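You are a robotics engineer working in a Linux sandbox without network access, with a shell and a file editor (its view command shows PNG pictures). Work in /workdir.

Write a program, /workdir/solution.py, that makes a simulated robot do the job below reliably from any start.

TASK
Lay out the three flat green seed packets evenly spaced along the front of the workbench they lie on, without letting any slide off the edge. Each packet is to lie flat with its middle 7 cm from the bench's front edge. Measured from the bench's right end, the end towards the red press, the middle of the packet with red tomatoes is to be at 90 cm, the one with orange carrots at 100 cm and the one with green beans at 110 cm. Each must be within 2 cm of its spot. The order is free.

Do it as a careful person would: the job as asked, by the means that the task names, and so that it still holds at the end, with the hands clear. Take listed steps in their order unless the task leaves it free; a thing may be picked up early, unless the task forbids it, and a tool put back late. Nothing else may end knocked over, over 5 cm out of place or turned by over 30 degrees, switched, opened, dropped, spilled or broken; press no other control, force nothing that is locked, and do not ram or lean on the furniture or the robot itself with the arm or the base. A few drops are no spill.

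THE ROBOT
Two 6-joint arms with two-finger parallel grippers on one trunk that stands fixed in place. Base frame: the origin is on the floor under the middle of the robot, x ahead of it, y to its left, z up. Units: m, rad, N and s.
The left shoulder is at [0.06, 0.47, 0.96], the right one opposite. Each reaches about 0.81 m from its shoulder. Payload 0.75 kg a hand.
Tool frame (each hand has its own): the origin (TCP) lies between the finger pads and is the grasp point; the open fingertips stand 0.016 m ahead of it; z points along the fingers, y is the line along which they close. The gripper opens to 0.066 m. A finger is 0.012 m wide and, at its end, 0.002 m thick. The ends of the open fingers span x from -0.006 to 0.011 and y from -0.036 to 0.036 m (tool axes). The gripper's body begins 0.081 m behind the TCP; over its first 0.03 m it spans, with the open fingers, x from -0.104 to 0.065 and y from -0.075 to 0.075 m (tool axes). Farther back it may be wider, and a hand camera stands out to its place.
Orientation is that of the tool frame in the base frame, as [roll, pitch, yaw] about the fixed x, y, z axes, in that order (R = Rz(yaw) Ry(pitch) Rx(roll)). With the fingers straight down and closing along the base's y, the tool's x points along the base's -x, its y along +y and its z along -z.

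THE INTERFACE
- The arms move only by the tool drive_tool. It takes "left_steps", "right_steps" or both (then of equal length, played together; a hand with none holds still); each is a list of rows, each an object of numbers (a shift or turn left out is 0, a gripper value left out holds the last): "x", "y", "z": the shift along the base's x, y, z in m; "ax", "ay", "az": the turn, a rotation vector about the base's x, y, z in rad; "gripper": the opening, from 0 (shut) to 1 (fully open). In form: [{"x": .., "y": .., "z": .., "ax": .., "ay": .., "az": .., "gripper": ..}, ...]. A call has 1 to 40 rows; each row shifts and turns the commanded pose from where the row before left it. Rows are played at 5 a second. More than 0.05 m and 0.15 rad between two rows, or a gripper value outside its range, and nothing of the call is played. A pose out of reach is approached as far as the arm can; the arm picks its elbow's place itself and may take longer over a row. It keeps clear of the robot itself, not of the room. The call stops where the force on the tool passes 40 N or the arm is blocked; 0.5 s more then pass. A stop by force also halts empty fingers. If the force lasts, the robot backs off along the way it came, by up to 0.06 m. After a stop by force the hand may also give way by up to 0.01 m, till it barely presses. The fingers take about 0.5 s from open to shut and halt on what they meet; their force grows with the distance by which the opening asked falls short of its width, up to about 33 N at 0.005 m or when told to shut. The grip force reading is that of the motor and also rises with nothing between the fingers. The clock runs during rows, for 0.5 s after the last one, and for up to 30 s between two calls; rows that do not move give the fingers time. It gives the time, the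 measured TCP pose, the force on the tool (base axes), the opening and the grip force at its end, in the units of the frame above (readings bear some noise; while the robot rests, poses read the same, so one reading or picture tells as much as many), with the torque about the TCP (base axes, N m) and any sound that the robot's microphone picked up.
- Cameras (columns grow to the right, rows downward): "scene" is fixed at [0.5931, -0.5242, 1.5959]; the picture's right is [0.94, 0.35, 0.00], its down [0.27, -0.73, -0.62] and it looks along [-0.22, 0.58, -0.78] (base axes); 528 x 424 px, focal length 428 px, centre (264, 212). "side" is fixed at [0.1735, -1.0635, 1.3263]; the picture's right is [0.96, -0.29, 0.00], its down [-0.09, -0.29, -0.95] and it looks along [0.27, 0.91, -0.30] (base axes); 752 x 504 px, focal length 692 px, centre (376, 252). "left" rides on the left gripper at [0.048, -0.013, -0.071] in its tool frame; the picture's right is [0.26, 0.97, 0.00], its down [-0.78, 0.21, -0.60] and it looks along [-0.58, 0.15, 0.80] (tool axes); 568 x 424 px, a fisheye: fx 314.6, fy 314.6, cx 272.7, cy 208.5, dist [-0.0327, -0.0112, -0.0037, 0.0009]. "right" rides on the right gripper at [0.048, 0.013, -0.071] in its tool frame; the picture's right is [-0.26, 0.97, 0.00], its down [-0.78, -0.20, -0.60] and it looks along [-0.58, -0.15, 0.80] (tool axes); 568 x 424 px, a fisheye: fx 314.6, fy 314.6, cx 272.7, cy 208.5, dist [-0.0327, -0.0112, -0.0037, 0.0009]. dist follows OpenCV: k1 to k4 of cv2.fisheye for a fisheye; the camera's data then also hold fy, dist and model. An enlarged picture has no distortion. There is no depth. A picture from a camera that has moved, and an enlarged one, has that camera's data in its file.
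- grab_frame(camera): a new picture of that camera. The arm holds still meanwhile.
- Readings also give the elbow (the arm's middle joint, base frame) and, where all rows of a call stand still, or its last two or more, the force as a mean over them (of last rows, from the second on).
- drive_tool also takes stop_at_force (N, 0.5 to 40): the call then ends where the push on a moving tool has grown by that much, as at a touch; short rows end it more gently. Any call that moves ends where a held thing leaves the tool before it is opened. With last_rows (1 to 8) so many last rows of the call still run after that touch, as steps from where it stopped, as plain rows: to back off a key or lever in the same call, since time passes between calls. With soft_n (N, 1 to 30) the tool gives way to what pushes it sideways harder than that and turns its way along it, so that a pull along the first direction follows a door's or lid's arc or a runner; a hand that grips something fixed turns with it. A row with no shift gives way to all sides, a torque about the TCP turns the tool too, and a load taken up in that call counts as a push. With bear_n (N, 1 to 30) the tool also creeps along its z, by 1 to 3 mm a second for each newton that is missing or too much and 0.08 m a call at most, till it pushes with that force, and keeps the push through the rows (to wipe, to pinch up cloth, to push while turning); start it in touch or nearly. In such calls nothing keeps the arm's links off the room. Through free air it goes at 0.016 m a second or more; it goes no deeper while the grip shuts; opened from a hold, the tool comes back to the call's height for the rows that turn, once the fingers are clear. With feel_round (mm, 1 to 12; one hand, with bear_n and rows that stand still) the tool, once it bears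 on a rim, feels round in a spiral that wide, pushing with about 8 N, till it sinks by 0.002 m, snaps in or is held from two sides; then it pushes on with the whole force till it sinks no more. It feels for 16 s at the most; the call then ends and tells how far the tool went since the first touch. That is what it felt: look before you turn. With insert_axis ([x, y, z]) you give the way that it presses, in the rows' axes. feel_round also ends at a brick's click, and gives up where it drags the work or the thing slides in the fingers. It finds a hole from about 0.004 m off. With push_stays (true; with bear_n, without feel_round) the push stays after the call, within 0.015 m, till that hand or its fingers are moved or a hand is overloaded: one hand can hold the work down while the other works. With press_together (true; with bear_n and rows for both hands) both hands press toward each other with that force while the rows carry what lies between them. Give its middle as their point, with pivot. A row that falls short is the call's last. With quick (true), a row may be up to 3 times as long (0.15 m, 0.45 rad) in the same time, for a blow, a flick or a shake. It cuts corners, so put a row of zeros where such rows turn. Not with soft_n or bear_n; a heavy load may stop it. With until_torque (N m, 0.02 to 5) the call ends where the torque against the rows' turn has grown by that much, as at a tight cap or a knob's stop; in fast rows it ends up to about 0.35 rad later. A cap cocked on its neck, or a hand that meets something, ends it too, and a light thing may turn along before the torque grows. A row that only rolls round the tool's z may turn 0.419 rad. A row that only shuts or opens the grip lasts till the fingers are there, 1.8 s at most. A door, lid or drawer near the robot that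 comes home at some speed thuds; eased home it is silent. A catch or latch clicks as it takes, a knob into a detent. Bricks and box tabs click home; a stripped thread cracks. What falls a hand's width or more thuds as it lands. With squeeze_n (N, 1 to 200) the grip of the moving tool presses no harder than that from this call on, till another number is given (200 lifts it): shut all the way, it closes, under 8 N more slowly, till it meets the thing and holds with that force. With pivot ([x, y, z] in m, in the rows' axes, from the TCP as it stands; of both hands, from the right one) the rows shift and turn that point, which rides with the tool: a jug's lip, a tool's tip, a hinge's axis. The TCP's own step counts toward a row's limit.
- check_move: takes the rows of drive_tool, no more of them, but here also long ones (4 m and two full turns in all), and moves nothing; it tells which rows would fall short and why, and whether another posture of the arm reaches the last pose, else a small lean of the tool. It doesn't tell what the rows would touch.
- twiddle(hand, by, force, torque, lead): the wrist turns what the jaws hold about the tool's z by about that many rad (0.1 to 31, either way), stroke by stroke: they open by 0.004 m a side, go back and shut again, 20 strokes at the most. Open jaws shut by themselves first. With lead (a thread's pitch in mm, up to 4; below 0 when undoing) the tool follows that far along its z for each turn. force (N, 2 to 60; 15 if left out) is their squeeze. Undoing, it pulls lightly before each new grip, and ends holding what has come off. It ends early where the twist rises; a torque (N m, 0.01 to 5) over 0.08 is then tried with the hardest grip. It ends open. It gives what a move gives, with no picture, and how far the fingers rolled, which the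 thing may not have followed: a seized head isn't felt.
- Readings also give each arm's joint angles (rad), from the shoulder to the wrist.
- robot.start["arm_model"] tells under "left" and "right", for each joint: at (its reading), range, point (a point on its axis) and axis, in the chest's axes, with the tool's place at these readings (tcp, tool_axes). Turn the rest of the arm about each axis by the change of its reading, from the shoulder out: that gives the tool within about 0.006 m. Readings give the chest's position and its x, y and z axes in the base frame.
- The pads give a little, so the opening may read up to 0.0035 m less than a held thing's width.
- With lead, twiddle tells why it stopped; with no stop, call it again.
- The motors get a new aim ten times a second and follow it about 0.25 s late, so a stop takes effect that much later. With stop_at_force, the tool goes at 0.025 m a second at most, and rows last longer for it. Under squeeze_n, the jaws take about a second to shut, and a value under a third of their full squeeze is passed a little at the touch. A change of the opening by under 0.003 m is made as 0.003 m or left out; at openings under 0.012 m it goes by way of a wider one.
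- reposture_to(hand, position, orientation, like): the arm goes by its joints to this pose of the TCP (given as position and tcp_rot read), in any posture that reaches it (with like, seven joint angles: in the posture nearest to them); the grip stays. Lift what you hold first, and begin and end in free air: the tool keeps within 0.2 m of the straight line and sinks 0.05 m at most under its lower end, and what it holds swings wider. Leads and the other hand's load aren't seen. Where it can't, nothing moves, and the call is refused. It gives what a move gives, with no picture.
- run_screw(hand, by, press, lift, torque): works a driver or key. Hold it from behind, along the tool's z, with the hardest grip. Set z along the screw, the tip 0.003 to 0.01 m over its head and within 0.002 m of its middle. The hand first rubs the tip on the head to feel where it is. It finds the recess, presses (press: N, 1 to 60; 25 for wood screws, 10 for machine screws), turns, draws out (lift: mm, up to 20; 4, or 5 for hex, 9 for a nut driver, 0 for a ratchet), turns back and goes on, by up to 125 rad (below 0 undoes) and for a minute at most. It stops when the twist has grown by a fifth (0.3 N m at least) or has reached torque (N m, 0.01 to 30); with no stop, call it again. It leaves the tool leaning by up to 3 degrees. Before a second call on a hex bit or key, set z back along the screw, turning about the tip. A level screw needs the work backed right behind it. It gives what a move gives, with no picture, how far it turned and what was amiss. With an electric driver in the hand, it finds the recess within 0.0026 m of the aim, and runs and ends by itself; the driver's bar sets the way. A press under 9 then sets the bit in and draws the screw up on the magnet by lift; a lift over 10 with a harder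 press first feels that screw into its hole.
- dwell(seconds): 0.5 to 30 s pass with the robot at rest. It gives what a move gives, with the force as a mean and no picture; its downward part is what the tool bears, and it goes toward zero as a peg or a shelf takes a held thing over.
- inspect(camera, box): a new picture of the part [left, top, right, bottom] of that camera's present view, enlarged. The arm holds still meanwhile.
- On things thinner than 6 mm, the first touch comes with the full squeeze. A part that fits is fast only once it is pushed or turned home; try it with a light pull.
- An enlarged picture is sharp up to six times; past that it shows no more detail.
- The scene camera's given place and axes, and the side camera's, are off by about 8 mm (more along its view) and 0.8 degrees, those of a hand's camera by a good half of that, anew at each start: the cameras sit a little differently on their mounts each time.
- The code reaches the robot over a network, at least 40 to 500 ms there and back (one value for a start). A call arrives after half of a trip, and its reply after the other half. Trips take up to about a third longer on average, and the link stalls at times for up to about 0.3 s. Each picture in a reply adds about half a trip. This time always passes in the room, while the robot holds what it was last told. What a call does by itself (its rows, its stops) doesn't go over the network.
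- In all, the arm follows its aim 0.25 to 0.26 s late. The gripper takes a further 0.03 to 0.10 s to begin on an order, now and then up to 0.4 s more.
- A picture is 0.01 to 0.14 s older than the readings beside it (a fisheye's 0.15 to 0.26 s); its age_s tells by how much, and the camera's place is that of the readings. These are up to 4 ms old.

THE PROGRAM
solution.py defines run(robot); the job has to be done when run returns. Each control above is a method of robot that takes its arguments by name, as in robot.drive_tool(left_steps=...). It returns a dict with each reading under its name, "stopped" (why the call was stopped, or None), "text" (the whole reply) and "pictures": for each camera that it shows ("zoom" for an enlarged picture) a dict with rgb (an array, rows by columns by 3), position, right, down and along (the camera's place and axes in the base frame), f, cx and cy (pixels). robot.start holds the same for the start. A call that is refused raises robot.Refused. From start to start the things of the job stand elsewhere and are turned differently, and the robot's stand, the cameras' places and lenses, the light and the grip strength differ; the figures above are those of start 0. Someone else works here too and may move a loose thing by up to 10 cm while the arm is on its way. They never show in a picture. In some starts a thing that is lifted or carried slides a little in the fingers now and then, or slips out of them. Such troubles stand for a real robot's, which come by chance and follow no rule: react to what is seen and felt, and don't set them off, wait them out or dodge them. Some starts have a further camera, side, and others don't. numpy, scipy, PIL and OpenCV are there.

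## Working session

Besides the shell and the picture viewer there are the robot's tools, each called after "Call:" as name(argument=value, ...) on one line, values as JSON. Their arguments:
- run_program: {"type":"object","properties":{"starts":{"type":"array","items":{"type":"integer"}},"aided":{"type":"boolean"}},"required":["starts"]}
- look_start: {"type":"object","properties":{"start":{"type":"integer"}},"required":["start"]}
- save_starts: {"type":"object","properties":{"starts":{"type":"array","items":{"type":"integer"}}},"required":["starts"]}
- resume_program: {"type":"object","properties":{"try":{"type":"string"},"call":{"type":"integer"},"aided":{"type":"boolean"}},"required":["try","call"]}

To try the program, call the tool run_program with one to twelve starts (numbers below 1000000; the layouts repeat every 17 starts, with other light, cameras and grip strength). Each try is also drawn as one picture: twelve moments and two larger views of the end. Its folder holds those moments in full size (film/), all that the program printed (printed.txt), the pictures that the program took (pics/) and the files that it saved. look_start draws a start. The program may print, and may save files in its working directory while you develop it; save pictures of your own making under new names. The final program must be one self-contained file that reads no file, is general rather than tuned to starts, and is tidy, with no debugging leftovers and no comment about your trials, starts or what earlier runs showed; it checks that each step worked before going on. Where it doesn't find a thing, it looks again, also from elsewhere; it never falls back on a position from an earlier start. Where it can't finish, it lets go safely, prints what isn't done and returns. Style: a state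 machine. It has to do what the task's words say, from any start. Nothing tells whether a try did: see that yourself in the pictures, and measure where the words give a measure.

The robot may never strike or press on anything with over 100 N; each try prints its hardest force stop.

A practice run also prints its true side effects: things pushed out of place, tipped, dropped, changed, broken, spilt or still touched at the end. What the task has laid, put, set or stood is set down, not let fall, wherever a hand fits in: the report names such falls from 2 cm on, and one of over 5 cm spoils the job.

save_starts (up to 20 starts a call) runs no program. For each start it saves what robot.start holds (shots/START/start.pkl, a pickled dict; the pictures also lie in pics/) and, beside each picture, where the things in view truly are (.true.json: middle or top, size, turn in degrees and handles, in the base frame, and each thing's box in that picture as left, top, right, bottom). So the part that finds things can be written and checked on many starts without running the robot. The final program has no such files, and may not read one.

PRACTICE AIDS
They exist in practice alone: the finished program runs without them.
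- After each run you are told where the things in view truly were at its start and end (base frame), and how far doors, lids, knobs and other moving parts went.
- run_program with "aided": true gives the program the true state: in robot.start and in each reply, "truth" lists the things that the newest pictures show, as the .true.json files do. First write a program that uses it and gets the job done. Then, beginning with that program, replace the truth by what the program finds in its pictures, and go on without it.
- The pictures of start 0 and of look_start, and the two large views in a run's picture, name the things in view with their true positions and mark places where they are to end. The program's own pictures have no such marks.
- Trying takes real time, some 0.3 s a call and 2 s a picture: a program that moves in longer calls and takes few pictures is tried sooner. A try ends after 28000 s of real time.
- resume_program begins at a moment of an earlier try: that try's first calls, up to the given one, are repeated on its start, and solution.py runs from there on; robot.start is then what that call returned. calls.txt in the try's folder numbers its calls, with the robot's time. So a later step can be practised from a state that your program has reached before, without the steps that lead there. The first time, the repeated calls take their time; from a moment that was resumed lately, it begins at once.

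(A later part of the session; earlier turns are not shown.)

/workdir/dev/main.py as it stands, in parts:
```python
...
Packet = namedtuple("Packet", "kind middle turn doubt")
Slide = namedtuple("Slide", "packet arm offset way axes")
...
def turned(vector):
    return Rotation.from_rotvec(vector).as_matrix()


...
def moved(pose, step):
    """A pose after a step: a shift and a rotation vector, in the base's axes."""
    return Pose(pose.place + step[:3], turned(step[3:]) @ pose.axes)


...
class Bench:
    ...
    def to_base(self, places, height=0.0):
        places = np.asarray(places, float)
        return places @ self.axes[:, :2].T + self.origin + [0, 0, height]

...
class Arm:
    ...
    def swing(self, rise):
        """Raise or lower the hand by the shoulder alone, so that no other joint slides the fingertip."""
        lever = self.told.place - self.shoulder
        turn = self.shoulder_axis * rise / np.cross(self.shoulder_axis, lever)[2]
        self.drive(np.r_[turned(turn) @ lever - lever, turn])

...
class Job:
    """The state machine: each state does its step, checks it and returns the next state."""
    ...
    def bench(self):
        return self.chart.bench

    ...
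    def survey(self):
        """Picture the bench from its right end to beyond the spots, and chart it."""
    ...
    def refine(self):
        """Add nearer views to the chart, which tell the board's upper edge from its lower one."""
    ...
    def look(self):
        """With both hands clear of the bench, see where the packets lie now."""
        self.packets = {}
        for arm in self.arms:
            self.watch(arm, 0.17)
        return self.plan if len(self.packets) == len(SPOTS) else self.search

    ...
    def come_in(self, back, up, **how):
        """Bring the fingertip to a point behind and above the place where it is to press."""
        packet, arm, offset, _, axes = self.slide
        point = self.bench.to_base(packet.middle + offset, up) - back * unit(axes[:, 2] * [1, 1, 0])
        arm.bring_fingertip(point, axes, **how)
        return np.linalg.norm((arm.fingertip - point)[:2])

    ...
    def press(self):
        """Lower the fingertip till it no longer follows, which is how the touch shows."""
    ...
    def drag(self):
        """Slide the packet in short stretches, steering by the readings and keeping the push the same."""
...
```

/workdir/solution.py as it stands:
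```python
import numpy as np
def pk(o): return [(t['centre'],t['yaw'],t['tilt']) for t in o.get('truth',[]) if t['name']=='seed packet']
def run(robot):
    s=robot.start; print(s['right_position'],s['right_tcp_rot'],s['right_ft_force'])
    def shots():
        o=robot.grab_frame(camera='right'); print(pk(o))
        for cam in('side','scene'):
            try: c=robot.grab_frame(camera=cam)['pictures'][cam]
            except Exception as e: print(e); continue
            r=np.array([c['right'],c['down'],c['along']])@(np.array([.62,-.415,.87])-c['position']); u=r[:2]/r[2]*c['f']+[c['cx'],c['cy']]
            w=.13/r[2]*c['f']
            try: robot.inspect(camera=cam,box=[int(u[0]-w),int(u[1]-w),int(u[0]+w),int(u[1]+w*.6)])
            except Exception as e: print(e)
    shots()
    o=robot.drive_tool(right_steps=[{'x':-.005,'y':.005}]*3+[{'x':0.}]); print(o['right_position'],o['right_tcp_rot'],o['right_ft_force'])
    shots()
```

View /tmp/s.png

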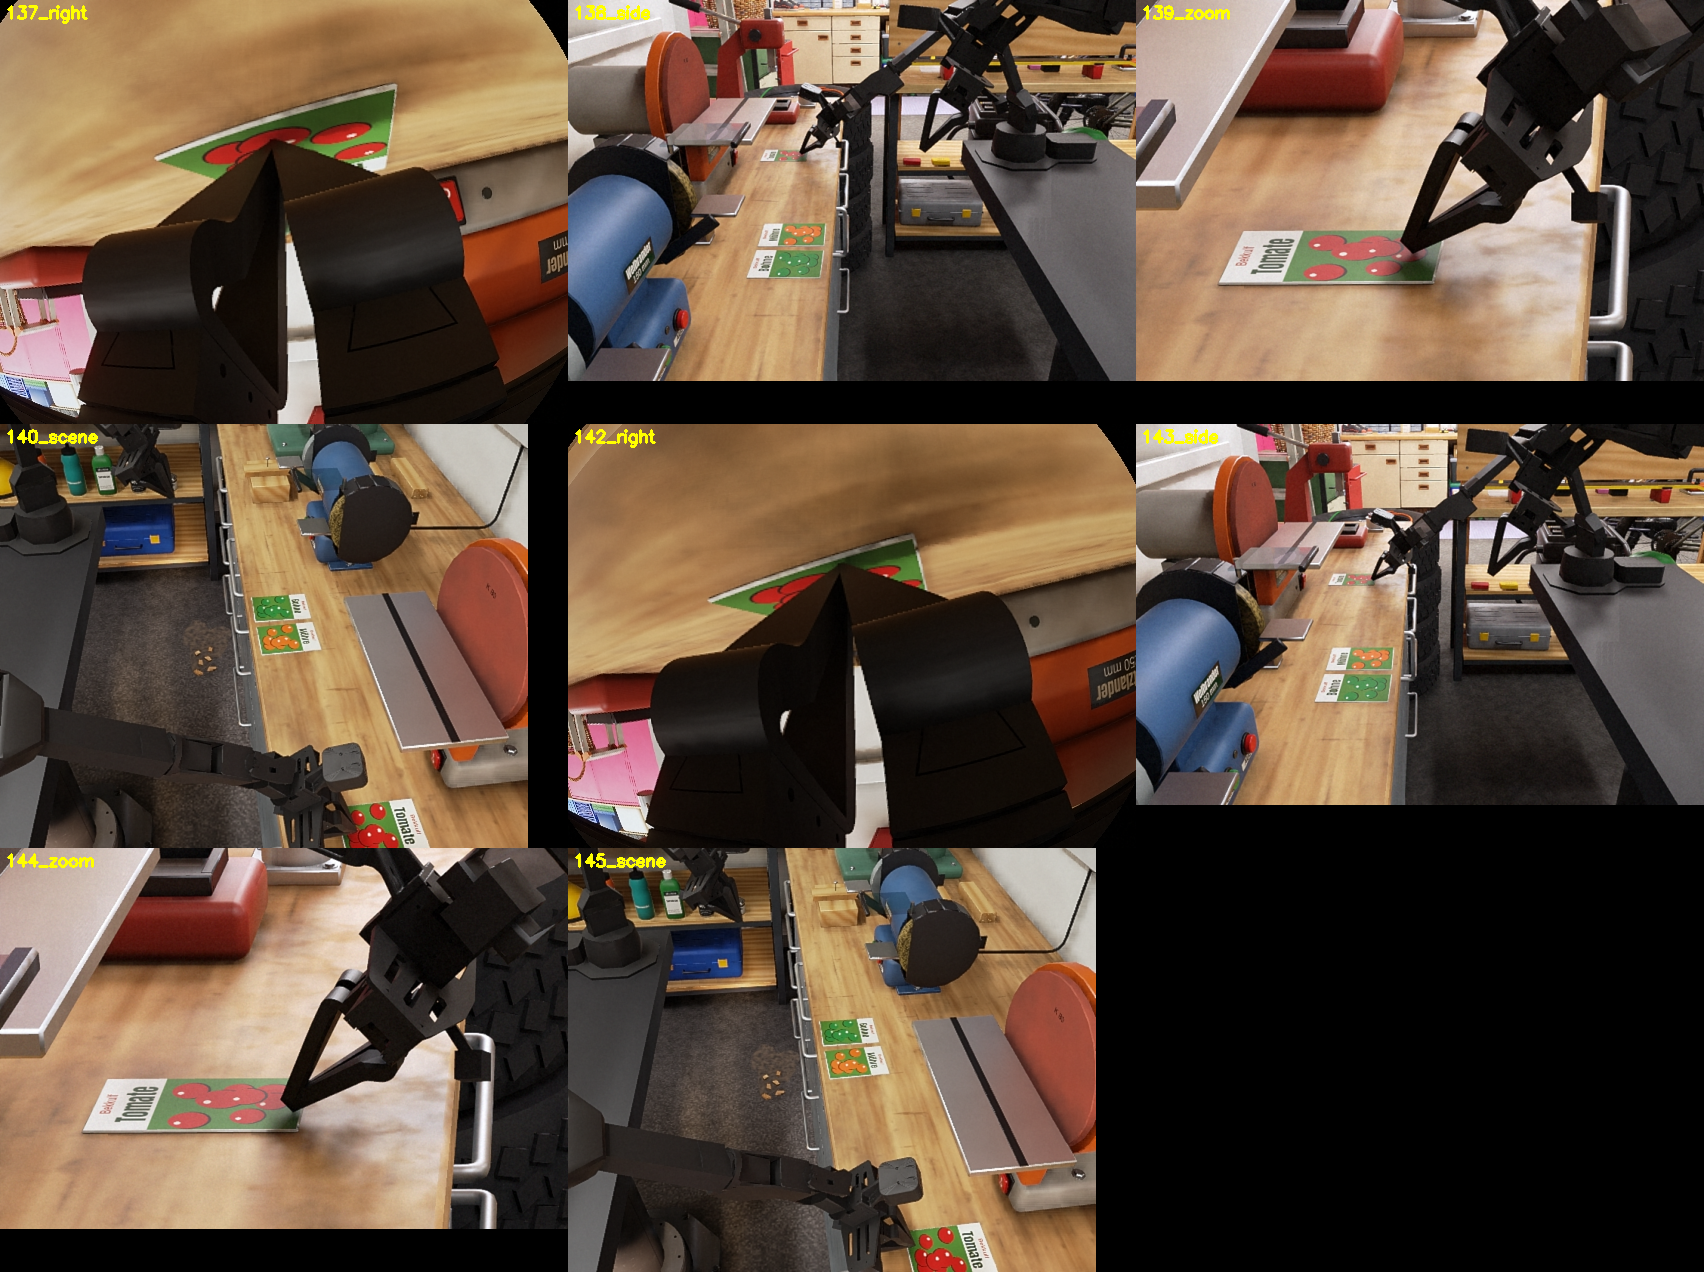

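```bash
cd /workdir; cat > dev/exp6.py <<'E'


def run(robot):
    np.set_printoptions(precision=1, suppress=True, linewidth=200)
    job = Job(robot); job.survey(); job.refine(); job.look()
    top = [t["top"] for t in robot.start["truth"] if t["name"] == "machine bench"][0]
    org = np.array([top[0] - .07, top[1] - 1])
    arm = job.right; last = job.packets["carrots"].middle; sign = 1
    def true():
        T = robot.grab_frame(camera="right")["truth"]
        P = [(np.array(t["centre"][:2]) - org, t["yaw"]) for t in T if t["name"] == "seed packet"]
        return min(P, key=lambda p: np.linalg.norm(p[0] - last))
    for lean, dx in CASES:
        p = Packet("carrots", last, 0., 0.); off = np.array([dx, 0.]); way = np.array([last, last + [0, .03 * sign]])
        x, y, _ = job.bench.to_base(last + off) - arm.shoulder
        axes = turned([0, 0, np.arctan2(y, x) - .25]) @ turned([0, -lean, 0]) @ np.diag([-1., 1, -1])
        job.slide = Slide(p, arm, off, way, axes)
        job.come_in(.05, .05); job.come_in(.02, .035); job.come_in(0, .022, pace=.008)
        job.press(); g = job.gap; h = arm.held_up; z = moved(arm.read, arm.error).axes[:, 2]
        job.drag()
        while job.gap < .015: arm.swing(.03)
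        new, yaw = true()
        print(f"lean {lean} ({np.arccos(-z[2]):.2f}) dx {dx} gap {g*1e3:.1f} up {h*1e3:.0f} moved {(new-last)*sign*1e3} yaw {yaw}")
        last = new; sign = -sign


CASES = [(.6, 0.), (.7, 0.), (.8, 0.), (.9, 0.), (.6, -.043), (.7, -.043), (.75, -.043), (.8, -.043), (.9, -.043)]
E
cat dev/main.py dev/exp6.py > solution.py
```

```text
(no output)
```

Call:
run_program(starts=[13], aided=true)

```text
start 13: the program ran to its end; ended at 180 s after 158 calls; force stops 0; side effects: none; picture: runs/011_start13/film.png
truly, at the start (base frame, m): seed packet middle [0.602, -0.153, 0.861], turned -90.0 degrees; machine bench top [0.6, -0.02, 0.86], turned -90.0 degrees; seed packet middle [0.626, -0.35, 0.861], turned -90.0 degrees; seed packet middle [0.647, 0.227, 0.861], turned -90.0 degrees; wire wheel shield middle [0.667, 0.15, 1.105], turned to -0.0 degrees (shut 0.0, open 80.0); disc sander power switch middle [0.772, -0.33, 0.889], turned to -9.0 degrees (shut -9.0, open 9.0)
truly, at the end (base frame, m): seed packet middle [0.606, -0.126, 0.861], turned -92.0 degrees; machine bench top [0.6, -0.02, 0.86], turned -90.0 degrees; seed packet middle [0.626, -0.35, 0.861], turned -90.0 degrees; seed packet middle [0.647, 0.227, 0.861], turned -90.0 degrees; angle bracket middle [0.82, 0.002, 0.883], turned 0.0 degrees; wire wheel shield middle [0.667, 0.15, 1.105], turned to -0.0 degrees (shut 0.0, open 80.0); disc sander power switch middle [0.772, -0.33, 0.889], turned to -9.0 degrees (shut -9.0, open 9.0); sanding disc middle [0.83, -0.24, 1.05], turned to 0.0 degrees (shut 0.0, open 360.0); wire wheel middle [0.78, 0.15, 1.01], turned to 0.0 degrees (shut 0.0, open 360.0); bench grinder stop button middle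 [0.698, 0.27, 0.91], slid to -0.0 (shut 0.0, open 0.003); bench grinder start button middle [0.698, 0.33, 0.91], slid to -0.0 (shut 0.0, open 0.003); grinding wheel shield middle [0.712, 0.45, 1.159], turned to 80.0 degrees (shut 0.0, open 80.0)
truly, parts that move: wire wheel shield turns from 0 (shut) to 80 (open) degrees: -0 at the start, -0 to -0 on the way, -0 at the end; disc sander power switch turns from -9 (shut) to 9 (open) degrees: -9 at the start, -9 to -9 on the way, -9 at the end; nail slides from 0 (shut) to 23 (open) mm: 0 at the start, 0 to 0 on the way, 0 at the end; grinding wheel shield turns from 0 (shut) to 80 (open) degrees: 80 at the start, 80 to 80 on the way, 80 at the end; bench grinder start button slides from 0 (shut) to 3 (open) mm: -0 at the start, -0 to -0 on the way, -0 at the end; bench grinder stop button slides from 0 (shut) to 3 (open) mm: -0 at the start, -0 to -0 on the way, -0 at the end; grinding wheel turns from 0 (shut) to 360 (open) degrees: 0 at the start, 0 to 0 on the way, 0 at the end; arbor press ram slides from 0 (shut) to 67 (open) mm: -0 at the start, -0 to -0 on the way, -0 at the end
lean 0.6 (0.58) dx 0.0 gap 5.4 up 9 moved [-0.1 32.1] yaw -90.0
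lean 0.7 (0.69) dx 0.0 gap 5.0 up 17 moved [-3. 39.] yaw -91.0
lean 0.8 (0.79) dx 0.0 gap 5.4 up 13 moved [ 1. 33.] yaw -91.0
lean 0.9 (0.88) dx 0.0 gap 5.4 up 9 moved [-0. -0.] yaw -91.0
lean 0.6 (0.58) dx -0.043 gap 5.3 up 9 moved [-2. 33.] yaw -91.0
lean 0.7 (0.68) dx -0.043 gap 5.2 up 9 moved [-1. 33.] yaw -91.0
lean 0.75 (0.73) dx -0.043 gap 5.1 up 13 moved [-1. 35.] yaw -91.0
lean 0.8 (0.78) dx -0.043 gap 5.5 up 9 moved [-2. 34.] yaw -92.0
lean 0.9 (0.88) dx -0.043 gap 5.4 up 14 moved [0. 0.] yaw -92.0
```

```bash
cd /workdir && wc -l dev/main.py && sed -n 1,330p dev/main.py
```

```text
814 dev/main.py
"""Slides three seed packets to their spots along the front of a workbench.

The hand cameras first survey the bench; the same fit tells how far the arms truly lie from
their readings. Then one packet at a time is found, pressed with the shut fingertips, slid
and looked at again, until all are seen on their spots.
"""

import itertools
from collections import namedtuple

import cv2
import numpy as np
from scipy.linalg import block_diag
from scipy.optimize import least_squares
from scipy.spatial.transform import Rotation

# The spots, in the bench's axes: from the front edge, from the right end.
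SPOTS = {"tomatoes": np.array([0.07, 0.90]),
         "carrots": np.array([0.07, 1.00]),
         "beans": np.array([0.07, 1.10])}
ALLOWED_MISS = 0.02
AIMED_MISS = 0.006

# A packet in its own axes: x runs from the green field towards the white label.
PACKET_HALF = np.array([0.0575, 0.040])
PACKET_THICKNESS = 0.002
FIELD_MIDDLE = np.array([-0.0163, 0.0])
FIELD_HALF = np.array([0.0392, 0.038])

# How far an arm may differ from its readings: joint zeros, foot, camera mount.
FLAW_DOUBT = np.array([0.011, 0.005, 0.0, 0.006, 0.035, 0.025, 0.037] + [0.003] * 6 + [0.0045] * 3 + [0.005] * 3)
POSE_DOUBT = np.array([0.001] * 3 + [0.003] * 3)
RAY_DOUBT = 0.002

GRAIN_PIXEL = 0.00125
GRAIN_PATCH = np.array([28, 48])

FINGERTIP = np.array([0.009, 0.0, 0.016])
WRIST_REACH = 0.58  # from the shoulder, seen from above, with the elbow still bent
DEEPEST_TOUCH = 0.165  # machines overhang the bench farther back
PRESS_DEPTH = 0.010  # the soft arm presses with some newtons when told to go this much lower
OPEN, SHUT = 1.0, 0.0

MOST_SLIDES = 8  # for each packet
MOST_TROUBLES = 8

Pose = namedtuple("Pose", "place axes")
Ties = namedtuple("Ties", "a b rays_a rays_b")
Packet = namedtuple("Packet", "kind middle turn doubt")
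Slide = namedtuple("Slide", "packet arm offset way axes")


class Trouble(Exception):
    """A step did not go as meant."""


# Geometry

def turned(vector):
    return Rotation.from_rotvec(vector).as_matrix()


def turned_flat(angle):
    return np.array([[np.cos(angle), -np.sin(angle)], [np.sin(angle), np.cos(angle)]])


def unit(vectors):
    return vectors / np.linalg.norm(vectors, axis=-1, keepdims=True)


def moved(pose, step):
    """A pose after a step: a shift and a rotation vector, in the base's axes."""
    return Pose(pose.place + step[:3], turned(step[3:]) @ pose.axes)


def step_between(pose, goal):
    return np.r_[goal.place - pose.place, Rotation.from_matrix(goal.axes @ pose.axes.T).as_rotvec()]


def camera_pose(picture):
    axes = np.array([picture["right"], picture["down"], picture["along"]]).T
    return Pose(np.array(picture["position"], float), Rotation.from_matrix(axes).as_matrix())


def on_level(pose, rays, height):
    """Where a camera's rays meet a level plane."""
    directions = rays @ pose.axes.T
    return pose.place + directions * ((height - pose.place[2]) / directions[:, 2:])


class Bench:
    """The bench's axes: x from the front edge inwards, y from the right end, z from the top."""

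    def __init__(self, origin, yaw=0.0, thickness=0.04):
        self.origin, self.yaw, self.thickness = np.array(origin, float), yaw, thickness
        self.axes = turned([0, 0, yaw])

    def to_base(self, places, height=0.0):
        places = np.asarray(places, float)
        return places @ self.axes[:, :2].T + self.origin + [0, 0, height]

    def from_base(self, points):
        return (points - self.origin) @ self.axes


# Pictures

class View:
    """A hand camera's picture, with the pose that was read and the error that is worked out."""

    def __init__(self, arm, picture):
        self.arm = arm
        self.rgb = np.asarray(picture["rgb"], np.float32)
        self.focal = np.array([picture["f"], picture["fy"]])
        self.centre = np.array([picture["cx"], picture["cy"]])
        self.dist = np.asarray(picture["dist"])
        self.read = camera_pose(picture)
        self.effects = arm.flaw_effects(self.read, on_camera=True)
        self.error = self.effects @ arm.flaws
        self.front = self.end = np.zeros((0, 3))

    @property
    def pose(self):
        return moved(self.read, self.error)

    def rays_to(self, points):
        """Directions, in the camera's axes, to points of the base frame."""
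        place, axes = self.pose
        return unit((points - place) @ axes)

    def sample(self, points):
        """The colours at a grid of points of the base frame, and which of them the picture shows."""
        rays = self.rays_to(points)
        off_axis = np.hypot(rays[..., 0], rays[..., 1]) + 1e-12
        angle = np.arctan2(off_axis, rays[..., 2])
        radius = angle * np.polyval([*self.dist[::-1], 1.0], angle**2)
        pixels = rays[..., :2] * (radius / off_axis)[..., None] * self.focal + self.centre
        size = np.array(self.rgb.shape[1::-1])
        seen = (angle < 0.95) & np.all((pixels > 2) & (pixels < size - 3), axis=-1)
        colours = cv2.remap(self.rgb, pixels.astype(np.float32), None, cv2.INTER_LINEAR)
        return colours * seen[..., None], seen


class TopView:
    """A view as seen from straight above: rows run along the bench's x, columns along its y."""

    def __init__(self, view, bench, depths, pixel, breadth=0.45):
        self.view, self.bench, self.pixel = view, bench, pixel
        self.eye = bench.from_base(view.pose.place)
        self.first = np.round(np.array([depths[0], self.eye[1] - breadth]) / pixel).astype(int)
        shape = (round((depths[1] - depths[0]) / pixel), round(2 * breadth / pixel))
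        self.rgb, self.seen = view.sample(bench.to_base(self.places(np.stack(np.indices(shape), -1))))

    def places(self, cells):
        return (cells + self.first) * self.pixel

    def rays(self, cells):
        return self.view.rays_to(self.bench.to_base(self.places(cells)))


# The bench's board

def disc(radius):
    return cv2.getStructuringElement(cv2.MORPH_ELLIPSE, (2 * radius + 1,) * 2)


def bare_wood(top):
    """The large stretches of bare wood in a top view."""
    red, green, blue = np.moveaxis(cv2.GaussianBlur(top.rgb, (0, 0), 1.0), -1, 0)
    warmth = red - blue
    wood = (red > 70) & (warmth > 24) & (green - blue > 0.4 * warmth) & (green < red + 4)
    wood = cv2.morphologyEx(wood.astype(np.uint8), cv2.MORPH_OPEN, disc(2))
    _, labels, stats, _ = cv2.connectedComponentsWithStats(wood)
    return (labels > 0) & (stats[labels, cv2.CC_STAT_AREA] * top.pixel**2 > 0.003)


def border_cells(wood, seen, red, steepest):
    """Cells on the straight line along which the wood begins, coming down the columns."""
    rows, columns = wood.argmax(0), np.arange(wood.shape[1])
    inside = (rows > 8) & (rows < len(wood) - 8) & seen[rows - 8, columns]
    rows, columns = rows[inside], columns[inside]
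    if len(rows) < 24:
        return np.zeros((0, 2))
    near = rows[:, None] + np.arange(-5, 6)
    rise = np.maximum(np.diff(red[near, columns[:, None]], axis=1), 0)
    rise = np.maximum(rise - 0.5 * rise.max(1, keepdims=True), 0) + 1e-9
    rows = (rise * (near[:, 1:] - 0.5)).sum(1) / rise.sum(1)
    best = np.zeros(len(rows), bool)
    for i, j in itertools.combinations(np.linspace(0, len(rows) - 1, 24).astype(int), 2):
        slope = (rows[j] - rows[i]) / (columns[j] - columns[i])
        fits = np.abs(rows[i] + slope * (columns - columns[i]) - rows) < 1.5
        if abs(slope) < steepest and fits.sum() > best.sum():
            best = fits
    return np.stack([rows, columns], -1)[best]


def thinned(cells, count):
    return np.array([part.mean(0) for part in np.array_split(cells, count)])


def find_front(view, bench, depths):
    """Rays to the lower edge of the board's front."""
    top = TopView(view, bench, depths, 0.0015)
    cells = border_cells(bare_wood(top), top.seen, top.rgb[..., 0], 0.35)
    if len(cells) * top.pixel < 0.15:
        return np.zeros((0, 3))
    return top.rays(thinned(cells, 12))


def find_end(view, bench):
    """Rays to the board's right end, if it lies near by and to the right of the camera."""
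    top = TopView(view, bench, (0.0, 0.16), 0.0015, 0.4)
    cells = border_cells(bare_wood(top).T, top.seen.T, top.rgb[..., 0].T, 0.2)[:, ::-1]
    if len(cells) * top.pixel < 0.06:
        return np.zeros((0, 3))
    places = top.places(cells)
    if places[:, 0].min() > 0.04 or places[:, 1].mean() > top.eye[1] - 0.02:
        return np.zeros((0, 3))
    return top.rays(thinned(cells, 6))


class Grain(TopView):
    """A top view of the fine pattern of the bare wood."""

    def __init__(self, view, bench):
        super().__init__(view, bench, (0.012, 0.30), GRAIN_PIXEL)
        self.bare = cv2.erode(bare_wood(self).astype(np.float32), disc(4))
        shade = np.log(self.rgb[..., 1] + self.rgb[..., 2] + 30) * self.bare
        fine, coarse = (cv2.GaussianBlur(shade, (0, 0), sigma) / (cv2.GaussianBlur(self.bare, (0, 0), sigma) + 1e-6)
                        for sigma in (1.1, 4.5))
        self.pattern = (fine - coarse) * self.bare


def cut(image, corner, extent):
    return image[corner[0]:corner[0] + extent[0], corner[1]:corner[1] + extent[1]]


def peak_offset(scores):
    """Where the top of a 3 x 3 patch of scores lies, from its middle."""
    slope = np.array([scores[2, 1] - scores[0, 1], scores[1, 2] - scores[1, 0]]) / 2
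    cross = (scores[2, 2] + scores[0, 0] - scores[2, 0] - scores[0, 2]) / 4
    bend = np.array([[scores[2, 1] + scores[0, 1] - 2 * scores[1, 1], cross],
                     [cross, scores[1, 2] + scores[1, 0] - 2 * scores[1, 1]]])
    return np.clip(-np.linalg.lstsq(bend, slope, rcond=None)[0], -1, 1)


def tie(a, b, search):
    """Spots of grain that two top views share, sought up to `search` (x, y) apart."""
    size = GRAIN_PATCH
    margin = np.round(np.array(search) / GRAIN_PIXEL).astype(int)
    extent = size + 2 * margin
    pattern, bare = (np.pad(image, np.column_stack([size + margin] * 2)) for image in (b.pattern, b.bare))
    pairs = []
    for corner in itertools.product(*(range(0, n - s, s * 2 // 3) for n, s in zip(a.bare.shape, size))):
        window = corner + a.first - b.first + size
        if window.min() < 0 or np.any(window + extent > pattern.shape):
            continue
        if cut(a.bare, corner, size).mean() < 0.95 or cut(bare, window, extent).sum() < size.prod():
            continue
        scores = cv2.matchTemplate(cut(pattern, window, extent) + 1e-4, cut(a.pattern, corner, size),
                                   cv2.TM_CCORR_NORMED)
        peak = np.array(np.unravel_index(scores.argmax(), scores.shape))
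        at_rim = peak.min() == 0 or np.any(peak == 2 * margin)
        if scores.max() > 0.55 and not at_rim and cut(bare, window + peak, size).mean() > 0.95:
            pairs.append([corner, window + peak + peak_offset(cut(scores, peak - 1, (3, 3))) - margin - size])
    if len(pairs) < 8:
        return None
    cells_a, cells_b = (np.array(pairs) + (size - 1) / 2).transpose(1, 0, 2).copy()
    warp, agree = cv2.estimateAffine2D(cells_a, cells_b, ransacReprojThreshold=3.0)
    if warp is None or agree.sum() < 8 or np.abs(warp[:, :2] - np.eye(2)).max() > 0.25:
        return None
    agree = agree.ravel() > 0
    return Ties(a.view, b.view, a.rays(cells_a[agree]), b.rays(cells_b[agree]))


def all_ties(pairs, search):
    found = (tie(a, b, search) for a, b in pairs if abs(a.eye[1] - b.eye[1]) < 0.48)
    return [ties for ties in found if ties]


# Fitting the views to the bench

def edge_misses(view, pose, bench):
    """By what angles the rays of a view miss the board's lower front edge and its bevelled end."""
    parts = []
    for rays, height, axis in ((view.front, -bench.thickness, 1), (view.end, -0.004, 0)):
        normal = unit(np.cross(bench.to_base([0, 0], height) - pose.place, bench.axes[:, axis]))
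        parts.append(rays @ pose.axes.T @ normal)
    return np.concatenate(parts)


def tie_misses(ties, pose_a, pose_b, bench):
    """By what angles the spots seen in one view miss where the other sees them."""
    sights = ((pose_a, ties.rays_a), (pose_b, ties.rays_b))
    spots = np.mean([on_level(pose, rays, bench.origin[2]) for pose, rays in sights], axis=0)
    misses = [unit(spots - pose.place) - rays @ pose.axes.T for pose, rays in sights]
    return (np.array(misses) * [1.0, 0.5, 1.0]).ravel()


def picture_misses(poses, ties, bench, robust):
    """All misses of edges and grain, weighted; if robust, so that outliers count little."""
    misses = [edge_misses(view, pose, bench) for view, pose in poses.items()]
    misses += [tie_misses(t, poses.get(t.a, t.a.pose), poses.get(t.b, t.b.pose), bench) for t in ties]
    misses = np.concatenate(misses) / RAY_DOUBT
    return 2 * np.sign(misses) * np.sqrt(2 * np.log1p(misses**2 / 2)) if robust else misses


def adjust(views, ties, bench, robust=True):
    """The bench for which edges, grain and readings agree best; sets the views' errors and the arms' flaws."""
    arms = list(dict.fromkeys(view.arm for view in views))
    spread = np.block([[view.effects * FLAW_DOUBT * (view.arm is arm) for arm in arms] for view in views])
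    covariance = spread @ spread.T + np.diag(np.tile(POSE_DOUBT**2, len(views)))
    weights = np.linalg.inv(np.linalg.cholesky(covariance))
    begin = np.r_[bench.origin, bench.yaw, bench.thickness, np.ravel([view.error for view in views])]

    def misses(x):
        poses = {view: moved(view.read, error) for view, error in zip(views, x[5:].reshape(-1, 6))}
        return np.r_[picture_misses(poses, ties, Bench(x[:3], x[3], x[4]), robust),
                     weights @ x[5:], (x[:5] - begin[:5]) / [0.2, 0.5, 0.1, 0.3, 0.02]]

    x = least_squares(misses, begin, x_scale="jac", ftol=1e-5, max_nfev=30).x
    for view, error in zip(views, x[5:].reshape(-1, 6)):
        view.error = error
    for arm, flaws in zip(arms, (spread.T @ np.linalg.solve(covariance, x[5:])).reshape(len(arms), -1)):
        arm.flaws = flaws * FLAW_DOUBT
    return Bench(x[:3], x[3], x[4])


def settle_on_end(views, bench):
    """The bench with its origin on the end that at least two of the rightmost views agree on."""
```

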